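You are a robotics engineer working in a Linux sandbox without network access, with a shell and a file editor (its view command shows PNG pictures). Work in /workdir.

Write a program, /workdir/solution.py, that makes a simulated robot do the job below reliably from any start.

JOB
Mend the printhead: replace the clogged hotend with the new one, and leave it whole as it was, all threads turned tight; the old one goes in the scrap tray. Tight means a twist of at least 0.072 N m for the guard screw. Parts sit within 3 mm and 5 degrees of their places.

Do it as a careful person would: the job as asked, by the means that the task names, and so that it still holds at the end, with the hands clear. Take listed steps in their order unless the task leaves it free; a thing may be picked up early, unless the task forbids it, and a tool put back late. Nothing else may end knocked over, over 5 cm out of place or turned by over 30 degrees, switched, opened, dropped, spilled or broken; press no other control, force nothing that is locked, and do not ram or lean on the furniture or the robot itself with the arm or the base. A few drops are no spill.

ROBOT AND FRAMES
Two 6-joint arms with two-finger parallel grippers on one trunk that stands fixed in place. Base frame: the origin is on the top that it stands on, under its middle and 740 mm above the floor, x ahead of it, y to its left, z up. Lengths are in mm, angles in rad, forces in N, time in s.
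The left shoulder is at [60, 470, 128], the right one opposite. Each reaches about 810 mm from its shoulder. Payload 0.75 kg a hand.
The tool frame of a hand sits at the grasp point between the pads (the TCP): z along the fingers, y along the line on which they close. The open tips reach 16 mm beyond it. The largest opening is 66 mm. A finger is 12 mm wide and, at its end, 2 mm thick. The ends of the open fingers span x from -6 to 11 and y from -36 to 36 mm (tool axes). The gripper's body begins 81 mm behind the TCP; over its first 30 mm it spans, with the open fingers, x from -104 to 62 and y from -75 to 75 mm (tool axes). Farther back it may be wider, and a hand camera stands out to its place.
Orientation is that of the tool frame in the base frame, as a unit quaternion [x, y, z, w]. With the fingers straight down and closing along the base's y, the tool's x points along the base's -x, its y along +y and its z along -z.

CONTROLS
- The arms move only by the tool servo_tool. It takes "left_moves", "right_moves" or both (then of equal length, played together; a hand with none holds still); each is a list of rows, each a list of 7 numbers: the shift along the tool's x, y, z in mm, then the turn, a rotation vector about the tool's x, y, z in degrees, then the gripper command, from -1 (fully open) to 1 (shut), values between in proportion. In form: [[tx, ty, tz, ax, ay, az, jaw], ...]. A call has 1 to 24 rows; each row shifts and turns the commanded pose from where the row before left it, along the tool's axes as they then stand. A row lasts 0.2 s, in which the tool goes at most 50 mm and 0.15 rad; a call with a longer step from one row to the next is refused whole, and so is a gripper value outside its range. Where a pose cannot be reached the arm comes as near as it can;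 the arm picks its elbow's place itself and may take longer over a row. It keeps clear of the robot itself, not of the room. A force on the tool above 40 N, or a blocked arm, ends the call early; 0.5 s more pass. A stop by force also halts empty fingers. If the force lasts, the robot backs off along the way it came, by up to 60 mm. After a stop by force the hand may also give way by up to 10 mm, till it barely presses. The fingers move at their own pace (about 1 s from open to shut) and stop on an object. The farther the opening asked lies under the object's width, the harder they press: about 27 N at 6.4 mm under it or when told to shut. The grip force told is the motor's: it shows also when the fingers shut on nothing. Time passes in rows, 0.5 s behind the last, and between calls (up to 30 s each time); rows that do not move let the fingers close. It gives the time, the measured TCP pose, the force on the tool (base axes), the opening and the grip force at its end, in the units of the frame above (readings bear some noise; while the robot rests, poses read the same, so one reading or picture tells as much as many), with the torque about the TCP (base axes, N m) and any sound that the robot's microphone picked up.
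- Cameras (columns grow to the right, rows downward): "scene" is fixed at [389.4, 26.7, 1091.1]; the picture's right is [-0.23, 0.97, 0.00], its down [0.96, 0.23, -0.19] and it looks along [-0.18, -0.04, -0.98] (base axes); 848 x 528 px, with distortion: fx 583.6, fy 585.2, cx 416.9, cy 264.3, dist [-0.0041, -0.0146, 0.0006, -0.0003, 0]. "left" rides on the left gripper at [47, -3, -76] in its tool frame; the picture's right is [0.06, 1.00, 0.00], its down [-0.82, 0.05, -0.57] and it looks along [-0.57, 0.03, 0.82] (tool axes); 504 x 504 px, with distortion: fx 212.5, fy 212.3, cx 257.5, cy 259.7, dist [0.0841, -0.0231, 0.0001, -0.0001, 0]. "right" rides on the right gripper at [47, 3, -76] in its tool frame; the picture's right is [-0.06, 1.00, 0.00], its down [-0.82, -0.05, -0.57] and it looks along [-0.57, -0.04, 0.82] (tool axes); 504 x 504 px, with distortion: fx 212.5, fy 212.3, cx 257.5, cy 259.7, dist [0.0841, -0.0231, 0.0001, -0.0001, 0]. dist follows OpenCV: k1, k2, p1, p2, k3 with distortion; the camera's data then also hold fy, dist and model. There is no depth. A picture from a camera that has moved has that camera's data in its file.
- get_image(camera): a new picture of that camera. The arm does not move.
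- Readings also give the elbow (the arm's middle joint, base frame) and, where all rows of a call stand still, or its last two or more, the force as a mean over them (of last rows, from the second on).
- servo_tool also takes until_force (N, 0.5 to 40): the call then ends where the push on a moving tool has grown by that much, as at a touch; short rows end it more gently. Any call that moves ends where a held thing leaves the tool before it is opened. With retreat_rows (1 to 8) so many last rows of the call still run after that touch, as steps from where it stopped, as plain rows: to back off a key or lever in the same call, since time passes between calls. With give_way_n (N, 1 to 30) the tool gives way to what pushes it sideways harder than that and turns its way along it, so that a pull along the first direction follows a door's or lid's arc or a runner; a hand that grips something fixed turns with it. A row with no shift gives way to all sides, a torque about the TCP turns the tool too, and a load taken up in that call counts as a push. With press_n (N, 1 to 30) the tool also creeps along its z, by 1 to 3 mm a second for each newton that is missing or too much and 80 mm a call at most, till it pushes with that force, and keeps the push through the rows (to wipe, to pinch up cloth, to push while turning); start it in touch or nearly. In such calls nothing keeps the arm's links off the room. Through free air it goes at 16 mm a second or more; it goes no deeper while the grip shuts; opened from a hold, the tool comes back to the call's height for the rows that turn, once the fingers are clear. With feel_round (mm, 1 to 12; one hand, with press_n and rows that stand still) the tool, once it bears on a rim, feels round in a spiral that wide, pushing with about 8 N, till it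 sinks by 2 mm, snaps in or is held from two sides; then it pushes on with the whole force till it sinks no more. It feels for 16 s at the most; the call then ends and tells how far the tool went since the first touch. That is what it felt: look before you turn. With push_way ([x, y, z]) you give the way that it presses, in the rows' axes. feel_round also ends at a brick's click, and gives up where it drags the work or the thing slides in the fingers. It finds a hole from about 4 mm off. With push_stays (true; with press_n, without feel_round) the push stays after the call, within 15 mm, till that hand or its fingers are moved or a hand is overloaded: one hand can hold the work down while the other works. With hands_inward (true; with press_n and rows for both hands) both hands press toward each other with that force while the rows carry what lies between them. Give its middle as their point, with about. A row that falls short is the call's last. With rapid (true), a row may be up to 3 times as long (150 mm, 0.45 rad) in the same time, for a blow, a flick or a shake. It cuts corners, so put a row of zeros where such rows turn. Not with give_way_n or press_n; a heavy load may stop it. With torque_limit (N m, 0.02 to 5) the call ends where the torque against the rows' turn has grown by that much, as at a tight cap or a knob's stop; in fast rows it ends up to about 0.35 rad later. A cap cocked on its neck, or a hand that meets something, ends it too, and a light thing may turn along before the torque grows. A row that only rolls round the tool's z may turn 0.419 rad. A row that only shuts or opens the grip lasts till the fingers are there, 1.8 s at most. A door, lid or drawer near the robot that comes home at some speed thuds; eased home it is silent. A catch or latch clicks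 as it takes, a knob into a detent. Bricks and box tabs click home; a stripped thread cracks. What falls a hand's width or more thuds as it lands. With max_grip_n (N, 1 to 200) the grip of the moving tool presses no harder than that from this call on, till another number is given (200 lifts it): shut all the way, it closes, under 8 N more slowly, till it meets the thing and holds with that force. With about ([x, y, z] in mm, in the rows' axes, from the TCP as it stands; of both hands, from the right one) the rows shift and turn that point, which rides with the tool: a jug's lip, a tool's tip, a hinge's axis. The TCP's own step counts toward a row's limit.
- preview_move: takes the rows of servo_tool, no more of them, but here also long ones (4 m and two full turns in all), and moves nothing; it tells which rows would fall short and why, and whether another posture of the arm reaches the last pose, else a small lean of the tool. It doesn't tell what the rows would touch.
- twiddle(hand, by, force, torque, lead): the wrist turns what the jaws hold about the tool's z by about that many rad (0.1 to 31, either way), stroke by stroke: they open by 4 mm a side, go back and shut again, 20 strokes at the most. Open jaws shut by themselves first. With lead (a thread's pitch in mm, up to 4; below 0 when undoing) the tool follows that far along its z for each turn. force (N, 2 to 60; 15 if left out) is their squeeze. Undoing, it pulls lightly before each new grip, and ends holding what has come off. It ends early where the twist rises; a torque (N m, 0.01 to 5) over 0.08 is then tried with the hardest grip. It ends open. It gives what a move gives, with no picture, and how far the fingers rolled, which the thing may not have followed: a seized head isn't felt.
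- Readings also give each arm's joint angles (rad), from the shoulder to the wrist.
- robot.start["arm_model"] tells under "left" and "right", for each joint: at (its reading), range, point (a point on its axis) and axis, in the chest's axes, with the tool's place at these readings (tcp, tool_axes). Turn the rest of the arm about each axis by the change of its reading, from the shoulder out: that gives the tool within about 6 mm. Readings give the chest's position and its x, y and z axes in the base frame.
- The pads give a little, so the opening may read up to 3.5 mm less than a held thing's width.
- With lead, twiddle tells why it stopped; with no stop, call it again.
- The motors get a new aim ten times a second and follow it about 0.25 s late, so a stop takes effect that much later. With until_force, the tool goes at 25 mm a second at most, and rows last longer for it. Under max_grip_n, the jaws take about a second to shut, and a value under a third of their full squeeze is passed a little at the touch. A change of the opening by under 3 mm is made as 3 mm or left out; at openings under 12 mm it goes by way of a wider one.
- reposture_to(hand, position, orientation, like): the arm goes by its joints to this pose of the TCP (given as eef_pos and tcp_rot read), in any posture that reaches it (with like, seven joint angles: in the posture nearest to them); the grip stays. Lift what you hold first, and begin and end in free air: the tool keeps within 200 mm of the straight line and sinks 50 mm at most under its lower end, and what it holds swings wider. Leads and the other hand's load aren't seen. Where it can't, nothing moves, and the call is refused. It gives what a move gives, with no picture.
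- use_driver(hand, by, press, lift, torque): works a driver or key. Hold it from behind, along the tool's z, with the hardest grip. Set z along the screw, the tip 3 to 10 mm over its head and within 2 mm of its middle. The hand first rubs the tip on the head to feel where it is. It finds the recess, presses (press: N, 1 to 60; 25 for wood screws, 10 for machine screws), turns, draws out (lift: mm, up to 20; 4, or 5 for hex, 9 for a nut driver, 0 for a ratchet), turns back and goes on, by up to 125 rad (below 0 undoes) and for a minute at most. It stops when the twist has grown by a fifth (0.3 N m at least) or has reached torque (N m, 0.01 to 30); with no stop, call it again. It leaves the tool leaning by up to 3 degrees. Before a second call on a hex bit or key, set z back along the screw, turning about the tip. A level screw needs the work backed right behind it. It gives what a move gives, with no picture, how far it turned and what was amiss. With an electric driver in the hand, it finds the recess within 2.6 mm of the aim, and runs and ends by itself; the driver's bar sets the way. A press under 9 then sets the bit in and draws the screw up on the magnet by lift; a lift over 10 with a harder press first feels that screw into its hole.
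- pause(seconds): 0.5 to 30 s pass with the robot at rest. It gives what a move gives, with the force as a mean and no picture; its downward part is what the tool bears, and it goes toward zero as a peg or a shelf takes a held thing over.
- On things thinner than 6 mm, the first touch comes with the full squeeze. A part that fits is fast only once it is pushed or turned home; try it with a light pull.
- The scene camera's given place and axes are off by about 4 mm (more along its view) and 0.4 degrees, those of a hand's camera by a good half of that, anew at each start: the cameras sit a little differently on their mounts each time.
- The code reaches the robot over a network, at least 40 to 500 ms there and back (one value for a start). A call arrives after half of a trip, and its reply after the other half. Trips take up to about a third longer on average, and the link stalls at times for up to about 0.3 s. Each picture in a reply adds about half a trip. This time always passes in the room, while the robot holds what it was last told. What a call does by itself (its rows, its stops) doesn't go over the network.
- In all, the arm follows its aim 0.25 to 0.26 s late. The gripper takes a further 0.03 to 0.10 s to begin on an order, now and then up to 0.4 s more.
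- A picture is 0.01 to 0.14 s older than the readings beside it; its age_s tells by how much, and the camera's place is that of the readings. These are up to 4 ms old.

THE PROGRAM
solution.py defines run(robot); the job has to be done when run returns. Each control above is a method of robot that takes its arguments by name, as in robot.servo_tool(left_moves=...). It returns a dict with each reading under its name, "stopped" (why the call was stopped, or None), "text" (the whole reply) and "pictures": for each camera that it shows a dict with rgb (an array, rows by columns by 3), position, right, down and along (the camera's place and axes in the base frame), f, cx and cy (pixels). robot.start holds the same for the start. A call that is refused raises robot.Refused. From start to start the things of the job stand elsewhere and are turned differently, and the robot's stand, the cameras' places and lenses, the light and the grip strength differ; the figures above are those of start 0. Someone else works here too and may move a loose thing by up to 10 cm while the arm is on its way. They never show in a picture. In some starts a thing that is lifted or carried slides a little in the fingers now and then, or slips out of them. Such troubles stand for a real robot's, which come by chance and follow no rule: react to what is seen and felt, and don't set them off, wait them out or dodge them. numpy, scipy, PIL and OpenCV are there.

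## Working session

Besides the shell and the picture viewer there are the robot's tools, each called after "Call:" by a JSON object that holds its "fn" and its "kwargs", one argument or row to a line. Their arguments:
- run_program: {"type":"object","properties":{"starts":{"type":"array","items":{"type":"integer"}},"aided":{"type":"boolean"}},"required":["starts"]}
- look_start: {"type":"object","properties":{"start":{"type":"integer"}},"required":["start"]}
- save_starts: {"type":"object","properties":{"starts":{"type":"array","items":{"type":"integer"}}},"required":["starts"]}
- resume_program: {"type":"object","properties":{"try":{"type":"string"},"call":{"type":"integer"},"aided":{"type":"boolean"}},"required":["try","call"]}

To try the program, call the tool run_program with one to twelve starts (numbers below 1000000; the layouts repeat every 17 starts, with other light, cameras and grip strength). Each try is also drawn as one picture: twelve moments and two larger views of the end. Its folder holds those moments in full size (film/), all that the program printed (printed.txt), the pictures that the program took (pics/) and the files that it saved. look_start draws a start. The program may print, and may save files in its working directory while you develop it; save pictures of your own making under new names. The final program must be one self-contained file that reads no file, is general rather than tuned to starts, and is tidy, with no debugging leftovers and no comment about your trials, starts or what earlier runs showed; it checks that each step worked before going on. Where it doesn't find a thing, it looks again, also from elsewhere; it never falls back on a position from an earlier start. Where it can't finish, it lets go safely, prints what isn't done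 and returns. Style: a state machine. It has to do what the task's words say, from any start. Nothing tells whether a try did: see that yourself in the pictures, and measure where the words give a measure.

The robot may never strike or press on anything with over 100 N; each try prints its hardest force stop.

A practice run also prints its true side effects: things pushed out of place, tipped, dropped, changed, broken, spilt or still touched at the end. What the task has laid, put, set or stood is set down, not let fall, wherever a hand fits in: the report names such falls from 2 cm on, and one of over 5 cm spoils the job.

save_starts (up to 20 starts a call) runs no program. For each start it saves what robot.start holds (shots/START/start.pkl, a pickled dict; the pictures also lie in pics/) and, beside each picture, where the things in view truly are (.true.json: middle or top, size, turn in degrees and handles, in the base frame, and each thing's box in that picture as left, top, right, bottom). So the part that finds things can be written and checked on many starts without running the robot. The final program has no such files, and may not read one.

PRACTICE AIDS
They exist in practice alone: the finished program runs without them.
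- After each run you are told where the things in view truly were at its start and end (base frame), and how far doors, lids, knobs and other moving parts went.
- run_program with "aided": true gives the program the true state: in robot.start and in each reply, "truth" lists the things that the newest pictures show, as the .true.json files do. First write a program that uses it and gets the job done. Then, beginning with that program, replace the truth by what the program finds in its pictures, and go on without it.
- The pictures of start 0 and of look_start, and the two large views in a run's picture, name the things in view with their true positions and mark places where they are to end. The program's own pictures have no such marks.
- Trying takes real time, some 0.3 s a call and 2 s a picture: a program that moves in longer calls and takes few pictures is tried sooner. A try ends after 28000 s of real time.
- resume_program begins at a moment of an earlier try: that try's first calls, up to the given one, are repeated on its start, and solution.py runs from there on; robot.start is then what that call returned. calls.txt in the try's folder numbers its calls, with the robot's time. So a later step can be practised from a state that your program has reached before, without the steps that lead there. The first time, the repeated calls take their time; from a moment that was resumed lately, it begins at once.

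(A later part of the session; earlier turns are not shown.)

```bash
cd /workdir; sed -n 451,861p src/60_job.py
```

```text
        cells = cells[self.room(cells) > 14]

        def options():
            for cell in cells[np.argsort(np.linalg.norm(cells - towards, axis=1))][:500]:
                for yaw in yaws:
                    frame = flat(*cell, yaw, part.rest) @ shift(-part.grasps[0][0, 3])
                    points = apply(frame, footprint)
                    if self.room(points).min() > 13 and all(np.linalg.norm(points[:, :2] - other, axis=1).min() > 75 for other in waiting):
                        poses = [shift(0, 0, up) @ frame @ inverse(part.place) for up in (0, 50)]
                        if all(map(arm.reaches, poses)) and suits(frame):
                            yield poses

        poses = self.bench.choose(arm, options(), 26, 8, opening=part.opening, table=False)
        if not poses:
            raise Trouble(f"no room on the table for the {part.name}")
        return poses[0] @ part.place

    def park(self, part, arm):
        """Lays the part that a hand holds on the table, on that hand's side of the printhead."""
        if part.on is arm:
            side = unit(arm.shoulder[:2] - self.nest.middle[:2])
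            yaws = yaw_of(self.nest.pose) + np.array([0, 45, -45, 90, -90]) * DEG
            self.lay(arm, part, self.free_spot(arm, part, apply(self.nest.pose, GUARD.mark)[:2] + 130 * side, yaws))
            self.bench.sight(arm, part)

    def hand_over(self, part, giver, taker, grasps):
        """Lays a hotend down where the taker can get at it by one of the grasps."""
        def suits(frame):
            return self.grasp_for(taker, part, frame, grasps, least=14) is not None

        yaws = yaw_of(part.pose) + np.array([0, 45, -45, 90, -90, 135, -135, 180]) * DEG
        self.lay(giver, part, self.free_spot(giver, part, (self.nest.middle[0], 0), yaws, suits))
        self.bench.sight(giver, part)

    def in_tray(self, hotend):
        ends = apply(inverse(self.tray.pose) @ hotend.pose, [(-62, 0, 23), (-2, 0, 23)])
        return (np.abs(ends[:, :2]) < (62, 52)).all()

    def place_in_tray(self):
        """Brings the clogged hotend over the tray, wherever that now stands, and gives the pose for it there."""
        bench, far, old = self.bench, self.far, self.old
        for _ in range(4):
            frames = (self.tray.pose @ flat(x, y, yaw * DEG, 4 + old.rest) @ shift(32)
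                      for x, y in ((0, 0), (12, 0), (-12, 0), (0, 8), (0, -8)) for yaw in range(0, 360, 30))
            options = sorted(([shift(0, 0, up) @ frame @ inverse(old.place) for up in (0, 70)] for frame in frames),
                             key=lambda poses: abs(far.joints(poses[0])[5]) // 0.9)
            poses = bench.choose(far, options, opening=old.opening, ignore=[self.tray], table=False)
            if not poses:
                raise Trouble("no way into the scrap tray")
            bench.travel(far, poses[1])
            self.tray.doubt = self.tray.doubt + np.diag(ON_TABLE) ** 2
            if bench.sight(far, self.tray):
                return poses[0] @ old.place
        raise Trouble("the scrap tray does not stay in one place")

    # ---- putting parts in

    def install(self, part, grasps=None):
        """Takes a part from the table, or off again if it sits askew, and lowers it onto its seat."""
        arm, bench = self.near, self.bench
        self.remove(part, grasps)
        if part.on is not arm:
            self.pick_up(arm, part, grasps)

        def aim(height, offset=SHY):
            return self.carriage.pose @ shift(*offset, height) @ inverse(part.place)

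        bench.travel(arm, aim(part.lift + 6))
        self.check_hold(arm, part)
        arm.move(aim(part.meets + 6), 10)
        for offset in np.subtract(RETRY_OFFSETS, (0.9 * (part is self.new), 0)):
            self.check_hold(arm, part)
            arm.settle(aim(part.meets + 2, offset), 0.5, 4, apply(part.place, NECK), self.carriage.pose[:3, :3] @ (*SHY, 10))
            if self.lower(part) < part.guided:
                break
            arm.move(aim(part.meets + 4, offset), 4)
        else:
            raise Trouble(f"the {part.name} does not find its seat")
        self.let_go(arm, part, self.carriage.pose, self.carriage)
        self.check_seated(part)

    def lower(self, part):
        """Lowers a part from just above its guides for as long as it sinks. Gives how high it is left.

        The hotend comes down a little short of its place, and slides on till its groove drops over the saddle.
        """
        arm, height = self.near, part.meets
        arm.nudge(-2.5 * Z, -5.5 * Z)
        for _ in range(4):
            if part is self.new and self.raised(part) > 5:
                arm.nudge(0.7 * self.carriage.pose[:3, 0])
        for _ in range(3):
            if part is not self.new:
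                arm.feel(3, 5)
            self.check_hold(arm, part)
            height, before = self.raised(part), height
            if height < 1 or before - height < 1.5:
                break
            if part is self.new:
                arm.nudge(*np.linspace(0, -(height + 1) * Z, 3)[1:])
        return height

    def check_seated(self, part):
        for _ in range(3):
            part.put(self.carriage.pose, self.carriage, (1, 1, 2.5, 0.03, 0.03, 0.02))
            if not self.carriage_lifted(self.near, part):
                break
            view = self.near.pose
            self.seat_carriage()
            self.bench.travel(self.near, view)
        share = self.bench.observe(self.near, part)[part]
        if share < 0.55 or self.raised(part) > 1.8 or tilt_of(part.place) > 3 * DEG:
            raise Trouble(f"the {part.name} does not sit right")
        part.put(self.carriage.pose, self.carriage, SEATED)

    # ---- the electric driver

    def work_screws(self, wanted):
        if any(screw.state != wanted for screw in self.screws):
            self.take_driver()
            self.set_bar(wanted == "tight")
            for screw in sorted(self.screws, key=lambda screw: norm(screw.middle - self.far.shoulder)):
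                if screw.state != wanted:
                    self.turn_screw(screw, wanted)
        if self.driver.on is self.far:
            self.set_bar(self.bar_as_found)
            self.stow_driver()
        self.inspect_screws()
        for screw in self.screws:
            if screw.state != wanted:
                raise Trouble(f"the {screw.name} is not {wanted} yet")

    def over(self, screw, height, turn=0.0):
        """The driver's pose with its tip so high over a screw's head."""
        point = screw.middle + Z * height
        return flat(*point[:2], self.far.heading(point) - np.pi / 2 + turn, point[2])

    def read_bar(self, picture):
        """Sees toward which side the bar's red end points, and whether it sticks out."""
        frame = inverse(picture.camera) @ self.driver.pose
        bars = list(itertools.product((1, -1), (False, True)))
        nudged = [frame @ shift(x, 0, z) for x in (0, -1, 1) for z in (0, -1, 1)]
        self.bar = max(bars, key=lambda bar: contrast(picture, bar_shape(*bar), nudged, 1.6).max())

    def take_driver(self):
        bench, far, driver = self.bench, self.far, self.driver
        if driver.on is far:
            return
        holds = [leaning((0, 0, 146), np.pi / 2, tilt * DEG) for tilt in (36, 40, 44, 48)]
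        hold = next((hold for hold in holds if all(far.reaches(self.over(screw, 35) @ hold) for screw in self.screws)), holds[-1])
        for _ in range(4):
            ways = sorted((driver.pose, driver.pose @ spin(Z, np.pi)), key=lambda way: -way[:2, 1] @ (driver.middle - far.shoulder)[:2])
            poses = bench.choose(far, ([way @ hold @ shift(0, 0, -back) for back in (0, 75)] for way in ways), 8, 0, ignore=[driver], opening=FULL_OPENING)
            if not poses:
                raise Trouble("the far hand cannot get at the driver")
            driver.put(poses[0] @ inverse(hold), doubt=(5, 5, 2, 0.03, 0.03, 0.08))
            bench.travel(far, poses[1], FULL_OPENING)
            if bench.sight(far, driver):
                break
        far.move(driver.pose @ hold @ shift(0, 0, -38), 14)
        driver.loosen((2, 2, 1.5, 0.02, 0.02, 0.04))
        self.block.put(flat(*apply(driver.pose, (0, 0, 60))[:2], yaw_of(self.block.pose)))
        picture = far.picture()
        if bench.observe(far, driver, self.block, picture=picture)[driver] < 0.5:
            raise Trouble("the driver is gone from before the hand")
        self.read_bar(picture)
        self.bar_as_found = self.bar[1] if self.bar_as_found is None else self.bar_as_found
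        self.driver_home = inverse(self.block.pose) @ flat(*self.block.pose[:2, 3], yaw_of(driver.pose))
        far.move(driver.pose @ hold, 10, touch=True)
        far.settle(driver.pose @ hold, 0.8, 3)
        if abs(far.grip(0) - driver.width) > 3:
            far.grip(FULL_OPENING)
            raise Trouble("the fingers did not shut on the driver as they should")
        driver.put(driver.pose, far)
        far.weight, start = DRIVER_WEIGHT, far.pose
        for height, step in ((10, 3), (35, 8), (62, 8), (BLOCK_TOP + 24, 13)):
            far.move(shift(0, 0, height) @ start, step)
        self.check_hold(far, driver)

    def stow_driver(self):
        bench, far, driver, block = self.bench, self.far, self.driver, self.block

        def aim(height, x=0, y=0):
            return block.pose @ self.driver_home @ shift(x, y, height) @ inverse(driver.place)

        for _ in range(3):
            poses = bench.choose(far, ([aim(BLOCK_TOP + 26, x, y)] for y in (-62, -45) for x in (22, -22)), 14, 0)
            bench.travel(far, poses[0] if poses else aim(BLOCK_TOP + 26))
            self.check_hold(far, driver)
            block.loosen(ON_TABLE)
            if bench.sight(far, block):
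                break
        far.move(aim(BLOCK_TOP + 16), 14)
        tip = driver.place[:3, 3]
        for x, y in ((0, 0), (0, 3.5), (0, -3.5), (3.5, 0), (-3.5, 0), (0, 7), (0, -7)):
            far.move(aim(BLOCK_TOP + 9, x, y), 5)
            far.settle(aim(BLOCK_TOP + 5, x, y), 0.9, 4, tip)
            far.move(aim(BLOCK_TOP - 6, x, y), 3, touch=True)
            if driver.pose[2, 3] < block.pose[2, 3] + BLOCK_TOP - 3:
                break
        else:
            raise Trouble("the driver does not find its hole")
        for height in (BLOCK_TOP - 16, 14, DRIVER_REST - 1):
            far.move(aim(height, x, y), 7 if height > 10 else 3, touch=True)
            if driver.pose[2, 3] > block.pose[2, 3] + height + 6:
                raise Trouble("the driver does not go into its hole")
        far.weight = 0.0
        far.ease()
        far.grip(FULL_OPENING)
        driver.put(level(driver.pose, DRIVER_REST), doubt=(3, 3, 2, 0.03, 0.03, 0.05))
        far.move(far.pose @ shift(0, 0, -75), 14)
        bench.sight(far, driver)

    def set_bar(self, driving):
        """Pinches the bar's end in with the near hand, while the far hand holds the driver out to it."""
        bench, near, far, driver = self.bench, self.near, self.far, self.driver
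        if self.bar[1] == driving:
            return
        side = -self.bar[0] if driving else self.bar[0]
        pinch = leaning((3 * side, -5, 109), -np.pi / 2, 70 * DEG) @ spin(Z, -side * 14 * DEG) @ shift(0, 0, -TIP) @ PAD
        yaw = far.heading(near.shoulder) - np.pi / 2
        stations = [flat(x, y, yaw, z) @ spin(X, 15 * DEG) @ shift(0, 0, -102)
                    for z in (260, 300) for x in (170, 140, 210, 250) for y in (0, 40, -40)]
        near_gap = bench.clearance(near, [far], FULL_OPENING)
        fitting = [station for station in stations
                   if all(near.reaches(tool) and near_gap(near.joints(tool)) > MARGIN for tool in (station @ pinch, station @ pinch @ shift(0, 0, -70)))]
        bench.travel(near, bench.perch(near), FULL_OPENING)
        poses = bench.choose(far, ([station @ inverse(driver.place)] for station in fitting))
        if not poses:
            raise Trouble("no room to switch the driver")
        bench.travel(far, poses[0])
        self.check_hold(far, driver)
        bench.travel(near, driver.pose @ pinch @ shift(0, 0, -70), meet=True)
        for back, doubt in ((32, (5, 5, 5, 0.03, 0.03, 0.03)), (0, (2, 2, 2, 0.02, 0.02, 0.02))):
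            driver.loosen(doubt)
            if bench.observe(near, driver)[driver] < 0.45:
                raise Trouble("the near camera does not show the driver")
            near.move(driver.pose @ pinch @ shift(0, 0, -back), 10)
        near.move(driver.pose @ pinch)
        for force in (8, 18, 32):
            if near.grip(0, max_grip_n=force) < 47.5 or "click" in near.heard:
                break
        near.grip(FULL_OPENING, max_grip_n=200)
        near.move(near.pose @ shift(0, 0, -70), 14)
        driver.loosen(IN_HAND)
        picture = near.picture()
        bench.observe(near, driver, picture=picture)
        self.read_bar(picture)
        bench.travel(near, bench.perch(near), meet=True)
        self.check_hold(far, driver)
        if self.bar[1] != driving:
            raise Trouble("the driver's bar did not switch")

    def turn_screw(self, screw, wanted):
        """Sets the bit into a screw under the eyes of both hands, and pushes, which makes the driver run."""
        bench, near, far, driver = self.bench, self.near, self.far, self.driver
        hovers = ([self.over(screw, 24, turn * DEG) @ inverse(driver.place)] for turn in (0, 10, -10, 20, -20))
        poses = bench.choose(far, hovers, ignore=[self.nest, near])
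        if not poses:
            raise Trouble(f"the driver does not reach the {screw.name}")
        turn = yaw_of(poses[0] @ driver.place) - yaw_of(self.over(screw, 0))

        def aim(height):
            return self.over(screw, height, turn) @ inverse(driver.place)

        def watch(view):
            bench.travel(near, view, FULL_OPENING, meet=True)
            if bench.observe(near, driver, screw)[driver] < 0.45:
                raise Trouble("the near camera does not show the bit")

        bench.travel(far, poses[0])
        self.check_hold(far, driver)
        far.move(aim(12), 6)
        pairs = ([near.facing(screw.middle, side + swing, tilt, distance, 33) for side in (40, -40)]
                 for swing in (0, 20, -20, 40, -40) for distance in (235, 265) for tilt in (22, 12))
        views = bench.choose(near, pairs, 18, 8)
        if not views:
            raise Trouble(f"no clear view of the {screw.name}")
        for _ in range(5):
            views.sort(key=lambda view: norm(view[:3, 3] - near.pose[:3, 3]))
            driver.loosen((2, 2, 2, 0.01, 0.01, 0.01))
            watch(views[0])
            watch(views[1])
            done = self.set_bit(screw, aim) and self.run_driver(wanted)
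            self.draw_bit()
            if done:
                screw.stands(0 if wanted == "tight" else THREAD, wanted)
            else:
                screw.loosen((0.5, 0.5, 2, 0.003, 0.003, 0.003))
            far.move(aim(24 if done else 14), 6)
            self.check_hold(far, driver)
            if done:
                return
        raise Trouble(f"the {screw.name} does not turn {wanted}")

    @property
    def bit_height(self):
        """How far the bit's tip is above where it stands in a tight screw."""
        return apply(inverse(self.carriage.pose), self.driver.pose[:3, 3])[2] - HEAD_TOP + RECESS

    def set_bit(self, screw, aim):
        """Lowers the bit lightly onto a screw. Tells whether it came to stand in the recess."""
        far, driver = self.far, self.driver
        for within in (1.2, 0.8):
            far.settle(aim(4), within, 3, driver.place[:3, 3])
            self.bench.observe(self.near, driver)
        far.nudge(-3 * Z, -6 * Z, -9 * Z)
        miss = driver.pose[:3, 3] - screw.middle
        return norm(miss[:2]) < 2 and miss[2] < 1.5

    def run_driver(self, wanted):
        """Pushes on the driver, which makes it run, till its clutch clicks or the screw has risen out of its thread."""
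        start, heights = self.driver.pose[:2, 3], []
        for _ in self.far.press([4, 8] + [13] * 16):
            heights.append(self.bit_height)
            if norm(self.driver.pose[:2, 3] - start) > 4:
                break
            if wanted == "tight" and "click" in self.far.heard:
                return heights[-1] < THREAD / 2
            if wanted == "loose" and len(heights) > 7 and heights[-1] - heights[-4] < 0.4:
                return heights[-1] > THREAD / 2 or heights[-1] - min(heights) > 0.8 * THREAD
        return False

    def draw_bit(self):
        """Lifts the bit out of the recess, turning it to and fro so that it does not take the carriage along."""
        far, start, tip = self.far, self.far.pose, self.driver.pose[:3, 3]
        for swing in (2.5, 4, 6):
            steps = [(0, swing), (0, swing), (1, 0.5), (2, swing), (3, 0.5), (4, swing), (4.5, swing / 2), (4.5, swing / 2)]
            far.follow([far.joints(far.reading_for(shift(0, 0, up) @ about(tip, spin(Z, turn * DEG)) @ start))
                        for up, turn in steps], touch=True)
            if not self.carriage_lifted(self.near, self.driver):
                return
        raise Trouble("the bit sticks in the screw")

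    def inspect_screws(self):
        """Looks from close by how far each screw's head stands above its tight place."""
        bench, near = self.bench, self.near
        between = apply(self.guard.pose, (POST_X, 0, HEAD_TOP))
        views = bench.choose(near, ([near.facing(between, turn, tilt, distance)]
                                    for distance in (140, 165) for tilt in (32, 22) for turn in (0, 30, -30, 60, -60)))
        if not views:
            raise Trouble("no clear view of the screws")
        bench.travel(near, views[0], FULL_OPENING)
        picture = near.picture()
        bench.observe(near, picture=picture)
        for screw in self.screws:
            frame = inverse(near.pose @ near.mount) @ self.guard.pose @ screw.seat
            fits = [(height, Fit(picture, lambda x: [(SCREW, frame @ shift(x[0], x[1], x[2] + height))], (0.6, 0.6, 1.2), (2.5, 1.5)))
                    for height in (0, 2, THREAD, 7)]
            height, fit = max(fits, key=lambda pair: pair[1].firm[0])
            if fit.share[0] < 0.35:
                raise Trouble(f"the {screw.name} is not to be seen")
            height += fit.x[2]
            contradicts = height > 1.8 if screw.state == "tight" else height < 2.2
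            screw.stands(height, "unknown" if contradicts else screw.state)

    # ---- when a step fails

    def recover(self):
        """Notes what the hands have lost, takes them clear, and looks at everything anew."""
        fallen = []
        for arm in self.arms:
            arm.ease()
            for thing in [thing for thing in self.bench.things if thing.on is arm]:
                if arm.opening < thing.width - 4:
                    thing.put(level(thing.pose, thing.rest), doubt=SPOTTED)
                    fallen.append(thing)
                    arm.weight = 0.0
                elif isinstance(thing, Part) and self.on_guides(thing):
                    self.let_go(arm, thing, self.carriage.pose, self.carriage)
        for arm in (self.near, self.far):
            self.back_off(arm)
        self.look_round(fallen)

    def on_guides(self, part):
        place = apply(inverse(self.carriage.pose) @ part.pose, NECK) - NECK
        return norm(place[:2]) < 2.5 and place[2] < part.guided

    def back_off(self, arm):
        """Draws a hand out from among things: an empty one backward, a laden one upward."""
        laden = bool(self.bench.load(arm))
        gap = self.bench.clearance(arm)
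        if not laden:
            arm.grip(np.clip(arm.opening + 14, 30, FULL_OPENING), max_grip_n=200)
        for _ in range(4):
            target = shift(0, 0, 25) @ arm.pose if laden else arm.pose @ shift(0, 0, -25)
            if gap(arm.joints(arm.pose)) > 12 or not arm.reaches(target):
                break
            arm.move(target, 7, touch=True)

    def give_up(self, state):
        """Puts down what the hands hold, takes them clear, and tells what is left to do."""
        for arm in self.arms:
            for thing in [thing for thing in self.bench.things if thing.on is arm]:
                for _ in range(3):
                    if thing.on is arm:
                        self.attempt(self.stow_driver if thing is self.driver else lambda: self.park(thing, arm))
            self.attempt(lambda: self.bench.travel(arm, self.bench.perch(arm)))
        print("Not done:", ", ".join(STEPS[STEPS.index(state):]))

    def attempt(self, step):
        """Gives what a step gives; if it fails, says why and recovers as far as that goes."""
        for action in (step, self.recover, self.recover):
            try:
                return action()
            except (Trouble, self.robot.Refused) as trouble:
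                print("Trouble:", trouble)


def run(robot):
    Job(robot).run()
```

```bash
cd /workdir; cat src/10_geometry.py src/30_shapes.py
```

```text
import itertools

import cv2
import numpy as np
from scipy.spatial.transform import Rotation

# --------------------------------------------------------------------------- geometry
# Poses are 4 x 4 matrices; lengths are in mm and angles in rad.

X, Y, Z = np.eye(3)
DEG = np.pi / 180


def pose(position=(0, 0, 0), turn=(0, 0, 0)):
    """A pose from a position and a rotation (a rotation vector or a matrix)."""
    out = np.eye(4)
    turn = np.asarray(turn, float)
    out[:3, :3] = turn if turn.ndim == 2 else cv2.Rodrigues(turn)[0]
    out[:3, 3] = position
    return out


def shift(x=0.0, y=0.0, z=0.0):
    return pose((x, y, z))


def spin(axis, angle):
    return pose(turn=np.asarray(axis, float) * angle)


def inverse(frame):
    return pose(-frame[:3, :3].T @ frame[:3, 3], frame[:3, :3].T)


def apply(frame, points):
    return np.asarray(points, float) @ frame[:3, :3].T + frame[:3, 3]


def turn_of(frame):
    return Rotation.from_matrix(frame[:3, :3]).as_rotvec()


def twist_of(frame):
    return np.r_[frame[:3, 3], turn_of(frame)]


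def from_twist(twist):
    return pose(twist[:3], twist[3:])


def yaw_of(frame):
    return np.arctan2(frame[1, 0], frame[0, 0])


def tilt_of(frame):
    return np.arccos(min(1.0, abs(frame[2, 2])))


def wrap(angle):
    return (angle + np.pi) % (2 * np.pi) - np.pi


def norm(vector):
    return float(np.linalg.norm(vector))


def unit(vectors):
    return vectors / (np.linalg.norm(vectors, axis=-1, keepdims=True) + 1e-12)


def flat(x, y, yaw=0.0, z=0.0):
    """The pose of a thing that stands level."""
    return pose((x, y, z), Z * yaw)


def downward(position, yaw):
    """A tool pose with the fingers straight down and the camera's side toward yaw."""
    return pose(position, Z * yaw) @ spin(X, np.pi)


def leaning(position, heading, tilt):
    """A tool pose whose fingers lean from straight down toward a heading, the camera below them."""
    return downward(position, heading + np.pi) @ spin(Y, -tilt)


def about(point, change):
    """A change of pose made about a point."""
    return shift(*point) @ change @ shift(*np.negative(point))


def level(frame, height):
    """The level pose that is nearest to frame."""
    return flat(frame[0, 3], frame[1, 3], yaw_of(frame), height)


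class Trouble(Exception):
    """A step did not work."""


# --------------------------------------------------------------------------- what the things look like
# The printhead's frame lies on the table under the carriage's middle, x from the nozzle to the motor.
# Each part is described where it sits in that frame.

POST_X, POST_Y = -7.0, 30.0
HEAD_TOP, RECESS, THREAD = 61.0, 3.3, 4.0
TIP = 16.0


def nest_edges(eye):
    return [outline(rectangle(-71.5, 71.5, -47.5, 47.5, 6), 5.7, 12.5, eye, TEAL),
            outline(hole(rectangle(-67.2, 67.2, -43, 43, 8)), None, 12.5, eye, TEAL),
            outline(rectangle(-80, 80, -65.9, 65.9, 10), 0, 3.7, eye, PALE)]


def carriage_edges(eye):
    rows = [outline(circle(41.1, 0, 7.85, 16), 40.9, 40.9, eye, DARK),
            outline(rectangle(-9.8, -3.9, -12.1, 12.1, 2.5, 1.5), 10.8, None, eye, ORANGE)]
    for side in (1, -1):
        rows += [outline(circle(POST_X, side * 29.9, 2.33, 10), 53.5, 53.5, eye, DARK),
                 cylinder((POST_X, side * 29.9, 15), (POST_X, side * 29.9, 29), 7.05, eye, BRIGHT),
                 outline(rectangle(-9.8, -3.9, *sorted((side * 6.8, side * 12.1)), 1.5, 1.2), None, 27.3, eye, ORANGE)]
    return rows


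def post_holes(top, eye, colour):
    return [outline(hole(circle(POST_X, side * POST_Y, 4.25)), None, top, eye, colour) for side in (1, -1)]


def guard_edges(eye):
    return [outline(rectangle(-52, 0, -38, 38, 3.5, 7), 54.3, 57, eye, YELLOW),
            outline(hole(circle(-29, 0, 17.8, 24)), 54.3, 57, eye, YELLOW)]


def duct_edges(eye):
    ring = rectangle(-52.1, 0.1, -38.1, 38.1, 3.5, 6.5)
    beside_rim = (ring[:, 2] < 0) & (np.abs(ring[:, 1]) < 24)
    return [outline(ring[~beside_rim], 39.4, 43.5, eye, GREEN)] + post_holes(43.5, eye, GREEN)


def fan_edges(eye):
    return [outline(circle(-29, 0, 6.87, 16), 52.5, 52.5, eye, BRIGHT)]


def clamp_edges(eye):
    return [outline(rectangle(-14.1, 0.1, -37.7, 37.7, 2.5, 4), 31.3, 39.5, eye, RED)] + post_holes(39.5, eye, RED)


def hotend_shape(clogged):
    """The new hotend has a blue sock on its block; the clogged one is dark, with orange plastic round its nozzle."""
    def hotend_edges(eye):
        rim = circle(0, 23, 8, 22)
        rim = rim[(((eye[1:] - rim[:, :2]) * rim[:, 2:]).sum(1) > 0) == (eye[0] < 0)]
        radial = np.c_[np.zeros(len(rim)), rim[:, 2:]]
        block = silhouette((-57.6, -44.4, -10.2, 10.2, 11.7, 34), 2.8, eye, DARK if clogged else BLUE, 1.7)
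        return [block[np.abs(block[:, 7]) < 0.5] if clogged else block,
                cylinder((-39, 0, 23), (-18, 0, 23), 11, eye, DARK if clogged else PALE, 4),
                cylinder((-8.5, 0, 23), (-5, 0, 23), 6, eye, ANY, 1.5),
                edges(np.c_[np.full(len(rim), -0.6), rim[:, :2]], unit(radial + X), np.cross(radial, X), ANY)]

    boxes = [(-57, -46, -9, 9, 13, 33), (-42, -15, -8, 8, 13, 34), (-15, 0, -5, 5, 17, 30), (-65, -58, -4, 4, 19, 27)]
    body = [((x, y, 23), STEEL, 0.22) for x, y in ((-34, 0), (-22, 5), (-22, -5), (-12, 0), (-5, 0))]
    if clogged:
        return Shape(hotend_edges, boxes, (-29, 0, 28), DARK, 3.0, body + [((-60, 0, 26), ORANGE, 0.15)])
    return Shape(hotend_edges, boxes, (-51.5, 0, 28), PURE_BLUE, 3.0, body + [((-51, 0, 26), PURE_BLUE, 0.55)] * 3)


def screw_edges(eye):
    return [outline(circle(0, 0, 4.05, 20), HEAD_TOP - 1.3, HEAD_TOP - 1.3, eye, STEEL)]


def driver_edges(eye):
    """The electric driver: its frame lies at the bit's tip, z up its axis, x along its way bar."""
    rows = [silhouette((-20.6, 20.6, -20.3, 20.3, 111.7, 219.4), 4.7, eye, GREEN),
            cylinder((0, 0, 8), (0, 0, 76), 3.1, eye, ANY), cylinder((0, 0, 93), (0, 0, 96), 14.4, eye, DARK, 1.5)]
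    if abs(eye[1]) > 45:
        pad = rectangle(-12.85, 12.85, 126, 189.5, 4)
        outward = np.c_[pad[:, 2], np.zeros(len(pad)), pad[:, 3]]
        points = np.c_[pad[:, 0], np.full(len(pad), np.sign(eye[1]) * 21.5), pad[:, 1]]
        rows.append(edges(points, outward, np.cross(outward, Y), (0.3, -1.0, 0.2)))
    return rows


def bar_shape(red_side, red_out):
    """The driver's way bar, with its red end toward the given side of x. With that end out, it drives screws in."""
    def bar_edges(eye):
        ends = ((red_side, 30 if red_out else 20, RED), (-red_side, 20 if red_out else 30, GREEN))
        return [silhouette((*sorted((side * 12, side * length)), -5, 5, 98, 106), 0.5, eye, colour, 1.5) for side, length, colour in ends]

    return Shape(bar_edges, [(-14, 14, -12, 12, 90, 111)], (0, 0, 102))


def block_edges(eye):
    """The tool block: its frame lies under the electric driver's hole, y toward the hand screwdriver."""
    ring = rectangle(-35, 35, -52.5, 137.5, 8)
    return [cylinder((0, 83.5, 128), (0, 83.5, 184), 15, eye, YELLOW, 4),
            outline(ring, 70, 70, eye, (0.8, 0.8, 0.4)), outline(ring, 0, None, eye, DARK),
            outline(circle(0, 0, 5.1, 14), 70, 70, eye, DARK)]


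def tray_edges(eye):
    return [outline(rectangle(-64, 64, -54, 54, 6), 0, 26, eye, RED)]


def leaflet_edges(eye):
    """The leaflet: its frame lies at the middle of its page's foot, x toward its back."""
    ring = rectangle(0, 297, -210, 210, 12)
    page = np.array([(0.451, 0, 0.892), Y])
    return [edges(ring[:, :2] @ page, ring[:, 2:] @ page, ring[:, :1:-1] @ page, WHITE)]


NEST = Shape(nest_edges, [(-79, 79, -65, 65, 0, 3), (-66, 66, -42, 42, 0, 10)])
CARRIAGE = Shape(carriage_edges, [(19, 64, -22, 22, 12, 41), (1, 20, -19, 19, 12, 33), (32, 50, -28, -21, 12, 36),
                                  (-13, -1, 24, 36, 12, 32), (-13, -1, -36, -24, 12, 32),
                                  (-11, -3, 26, 34, 32, 53), (-11, -3, -34, -26, 32, 53)])
GUARD = Shape(guard_edges, [(-52, 0, -38, 38, 54, 57)], (-26, 0, 57), YELLOW)
DUCT = Shape(duct_edges, [(-52, 0, -38, 38, 40, 43.5), (-50, -17, -21, 21, 10, 40)], (-26, 0, 44), GREEN)
FAN = Shape(fan_edges, [(-49, -9, -20, 20, 44, 53)], (-29, 0, 53))
CLAMP = Shape(clamp_edges, [(-14, 0, -37, 37, 32, 39.5)], (-7, 0, 40), RED, 3.0)
NEW_HOTEND = hotend_shape(clogged=False)
OLD_HOTEND = hotend_shape(clogged=True)
SCREW = Shape(screw_edges, [(-3, 3, -3, 3, 58, HEAD_TOP)], (0, 0, HEAD_TOP), STEEL)
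PRINTHEAD = Shape(lambda eye: nest_edges(eye) + guard_edges(eye),
                  [(-52, 0, -38, 38, 54, 57), (-52, 0, -36, 36, 32, 44), (-64, 64, -22, 22, 10, 41), (-79, 79, -65, 65, 0, 3)],
                  GUARD.mark, YELLOW, 6.0)
DRIVER = Shape(driver_edges, [(-19, 19, -19, 19, 111, 219), (-10, 10, -10, 10, 82, 110), (-2, 2, -2, 2, 0, 82)],
               (0, 0, 165), GREEN, 6.0)
BLOCK = Shape(block_edges, [(-34, 34, -52, 137, 0, 69), (-11, 11, 72, 95, 70, 196)], (0, 83.5, 155), YELLOW, 6.0)
MAST = Shape(lambda eye: [], [(-42, 42, -42, 42, 0, 95)] + [(-0.29 * z - 22, -0.29 * z + 22, -19, 19, z + 70, z + 115)
                                                            for z in range(20, 600, 45)])
TRAY = Shape(tray_edges, [(-65, 65, -55, 55, 0, 4), (-64, -61, -54, 54, 0, 25), (61, 64, -54, 54, 0, 25),
                          (-64, 64, -54, -51, 0, 25), (-64, 64, 51, 54, 0, 25)], (0, 0, 10), RED, 8.0)
LEAFLET = Shape(leaflet_edges, [(0.505 * z + 8, 193 - 0.2 * z, -209, 209, 0, z + 14) for z in np.linspace(0, 250, 11)],
                (67, 0, 132), WHITE, 16.0)


def finger_lines(opening):
    """For each finger, in the tool's frame: the corners of its outline as the hand's camera sees it."""
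    corners = np.array([(13.67, 13.45, -10), (8.87, 0.69, TIP), (8.87, 0, TIP), (-1.25, -0.05, TIP), (-10.58, 2.52, -10)])
    return [(corners + (0, opening / 2, 0)) * (1, side, 1) for side in (1, -1)]


def finger_shape(opening):
    rows = []
    for corners, side in zip(finger_lines(opening), (1, -1)):
        for first, outward, shares in ((0, X, np.linspace(0, 0.9, 14)), (2, -Y * side, np.linspace(0.2, 0.8, 8)),
                                       (3, -Y * side, np.linspace(0.1, 1.3, 14))):
            way = corners[first + 1] - corners[first]
            rows.append(edges(corners[first] + shares[:, None] * way, outward, unit(way), DARK))
    return Shape(lambda eye: rows)


def blank_fingers(picture, mount, opening):
    """Marks what the fingers and the gripper hide in a hand camera's picture."""
    hidden = np.zeros(picture.clear.shape, np.uint8)
    for corners, side in zip(finger_lines(opening), (1, -1)):
        back, far = corners[1] + 2.6 * (corners[0] - corners[1]), corners[3] + 3 * (corners[4] - corners[3])
        knuckle = np.array([(29, opening / 2 + 4, -45), (29, 95, -45), (-25, 95, -62), (-25, opening / 2 + 4, -62)])
        for polygon in ([back, corners[1], corners[3], far, far + (0, side * 90, 0)], knuckle * (1, side, 1)):
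            dense = np.vstack([np.linspace(a, b, 12) for a, b in zip(polygon, np.roll(polygon, -1, 0))])
            cv2.fillPoly(hidden, [np.round(picture.project(apply(inverse(mount), dense))).astype(np.int32)], 1)
    hidden[int(0.93 * len(hidden)):] = 1
    picture.clear[cv2.dilate(hidden, np.ones((7, 7), np.uint8)) > 0] = 0
```

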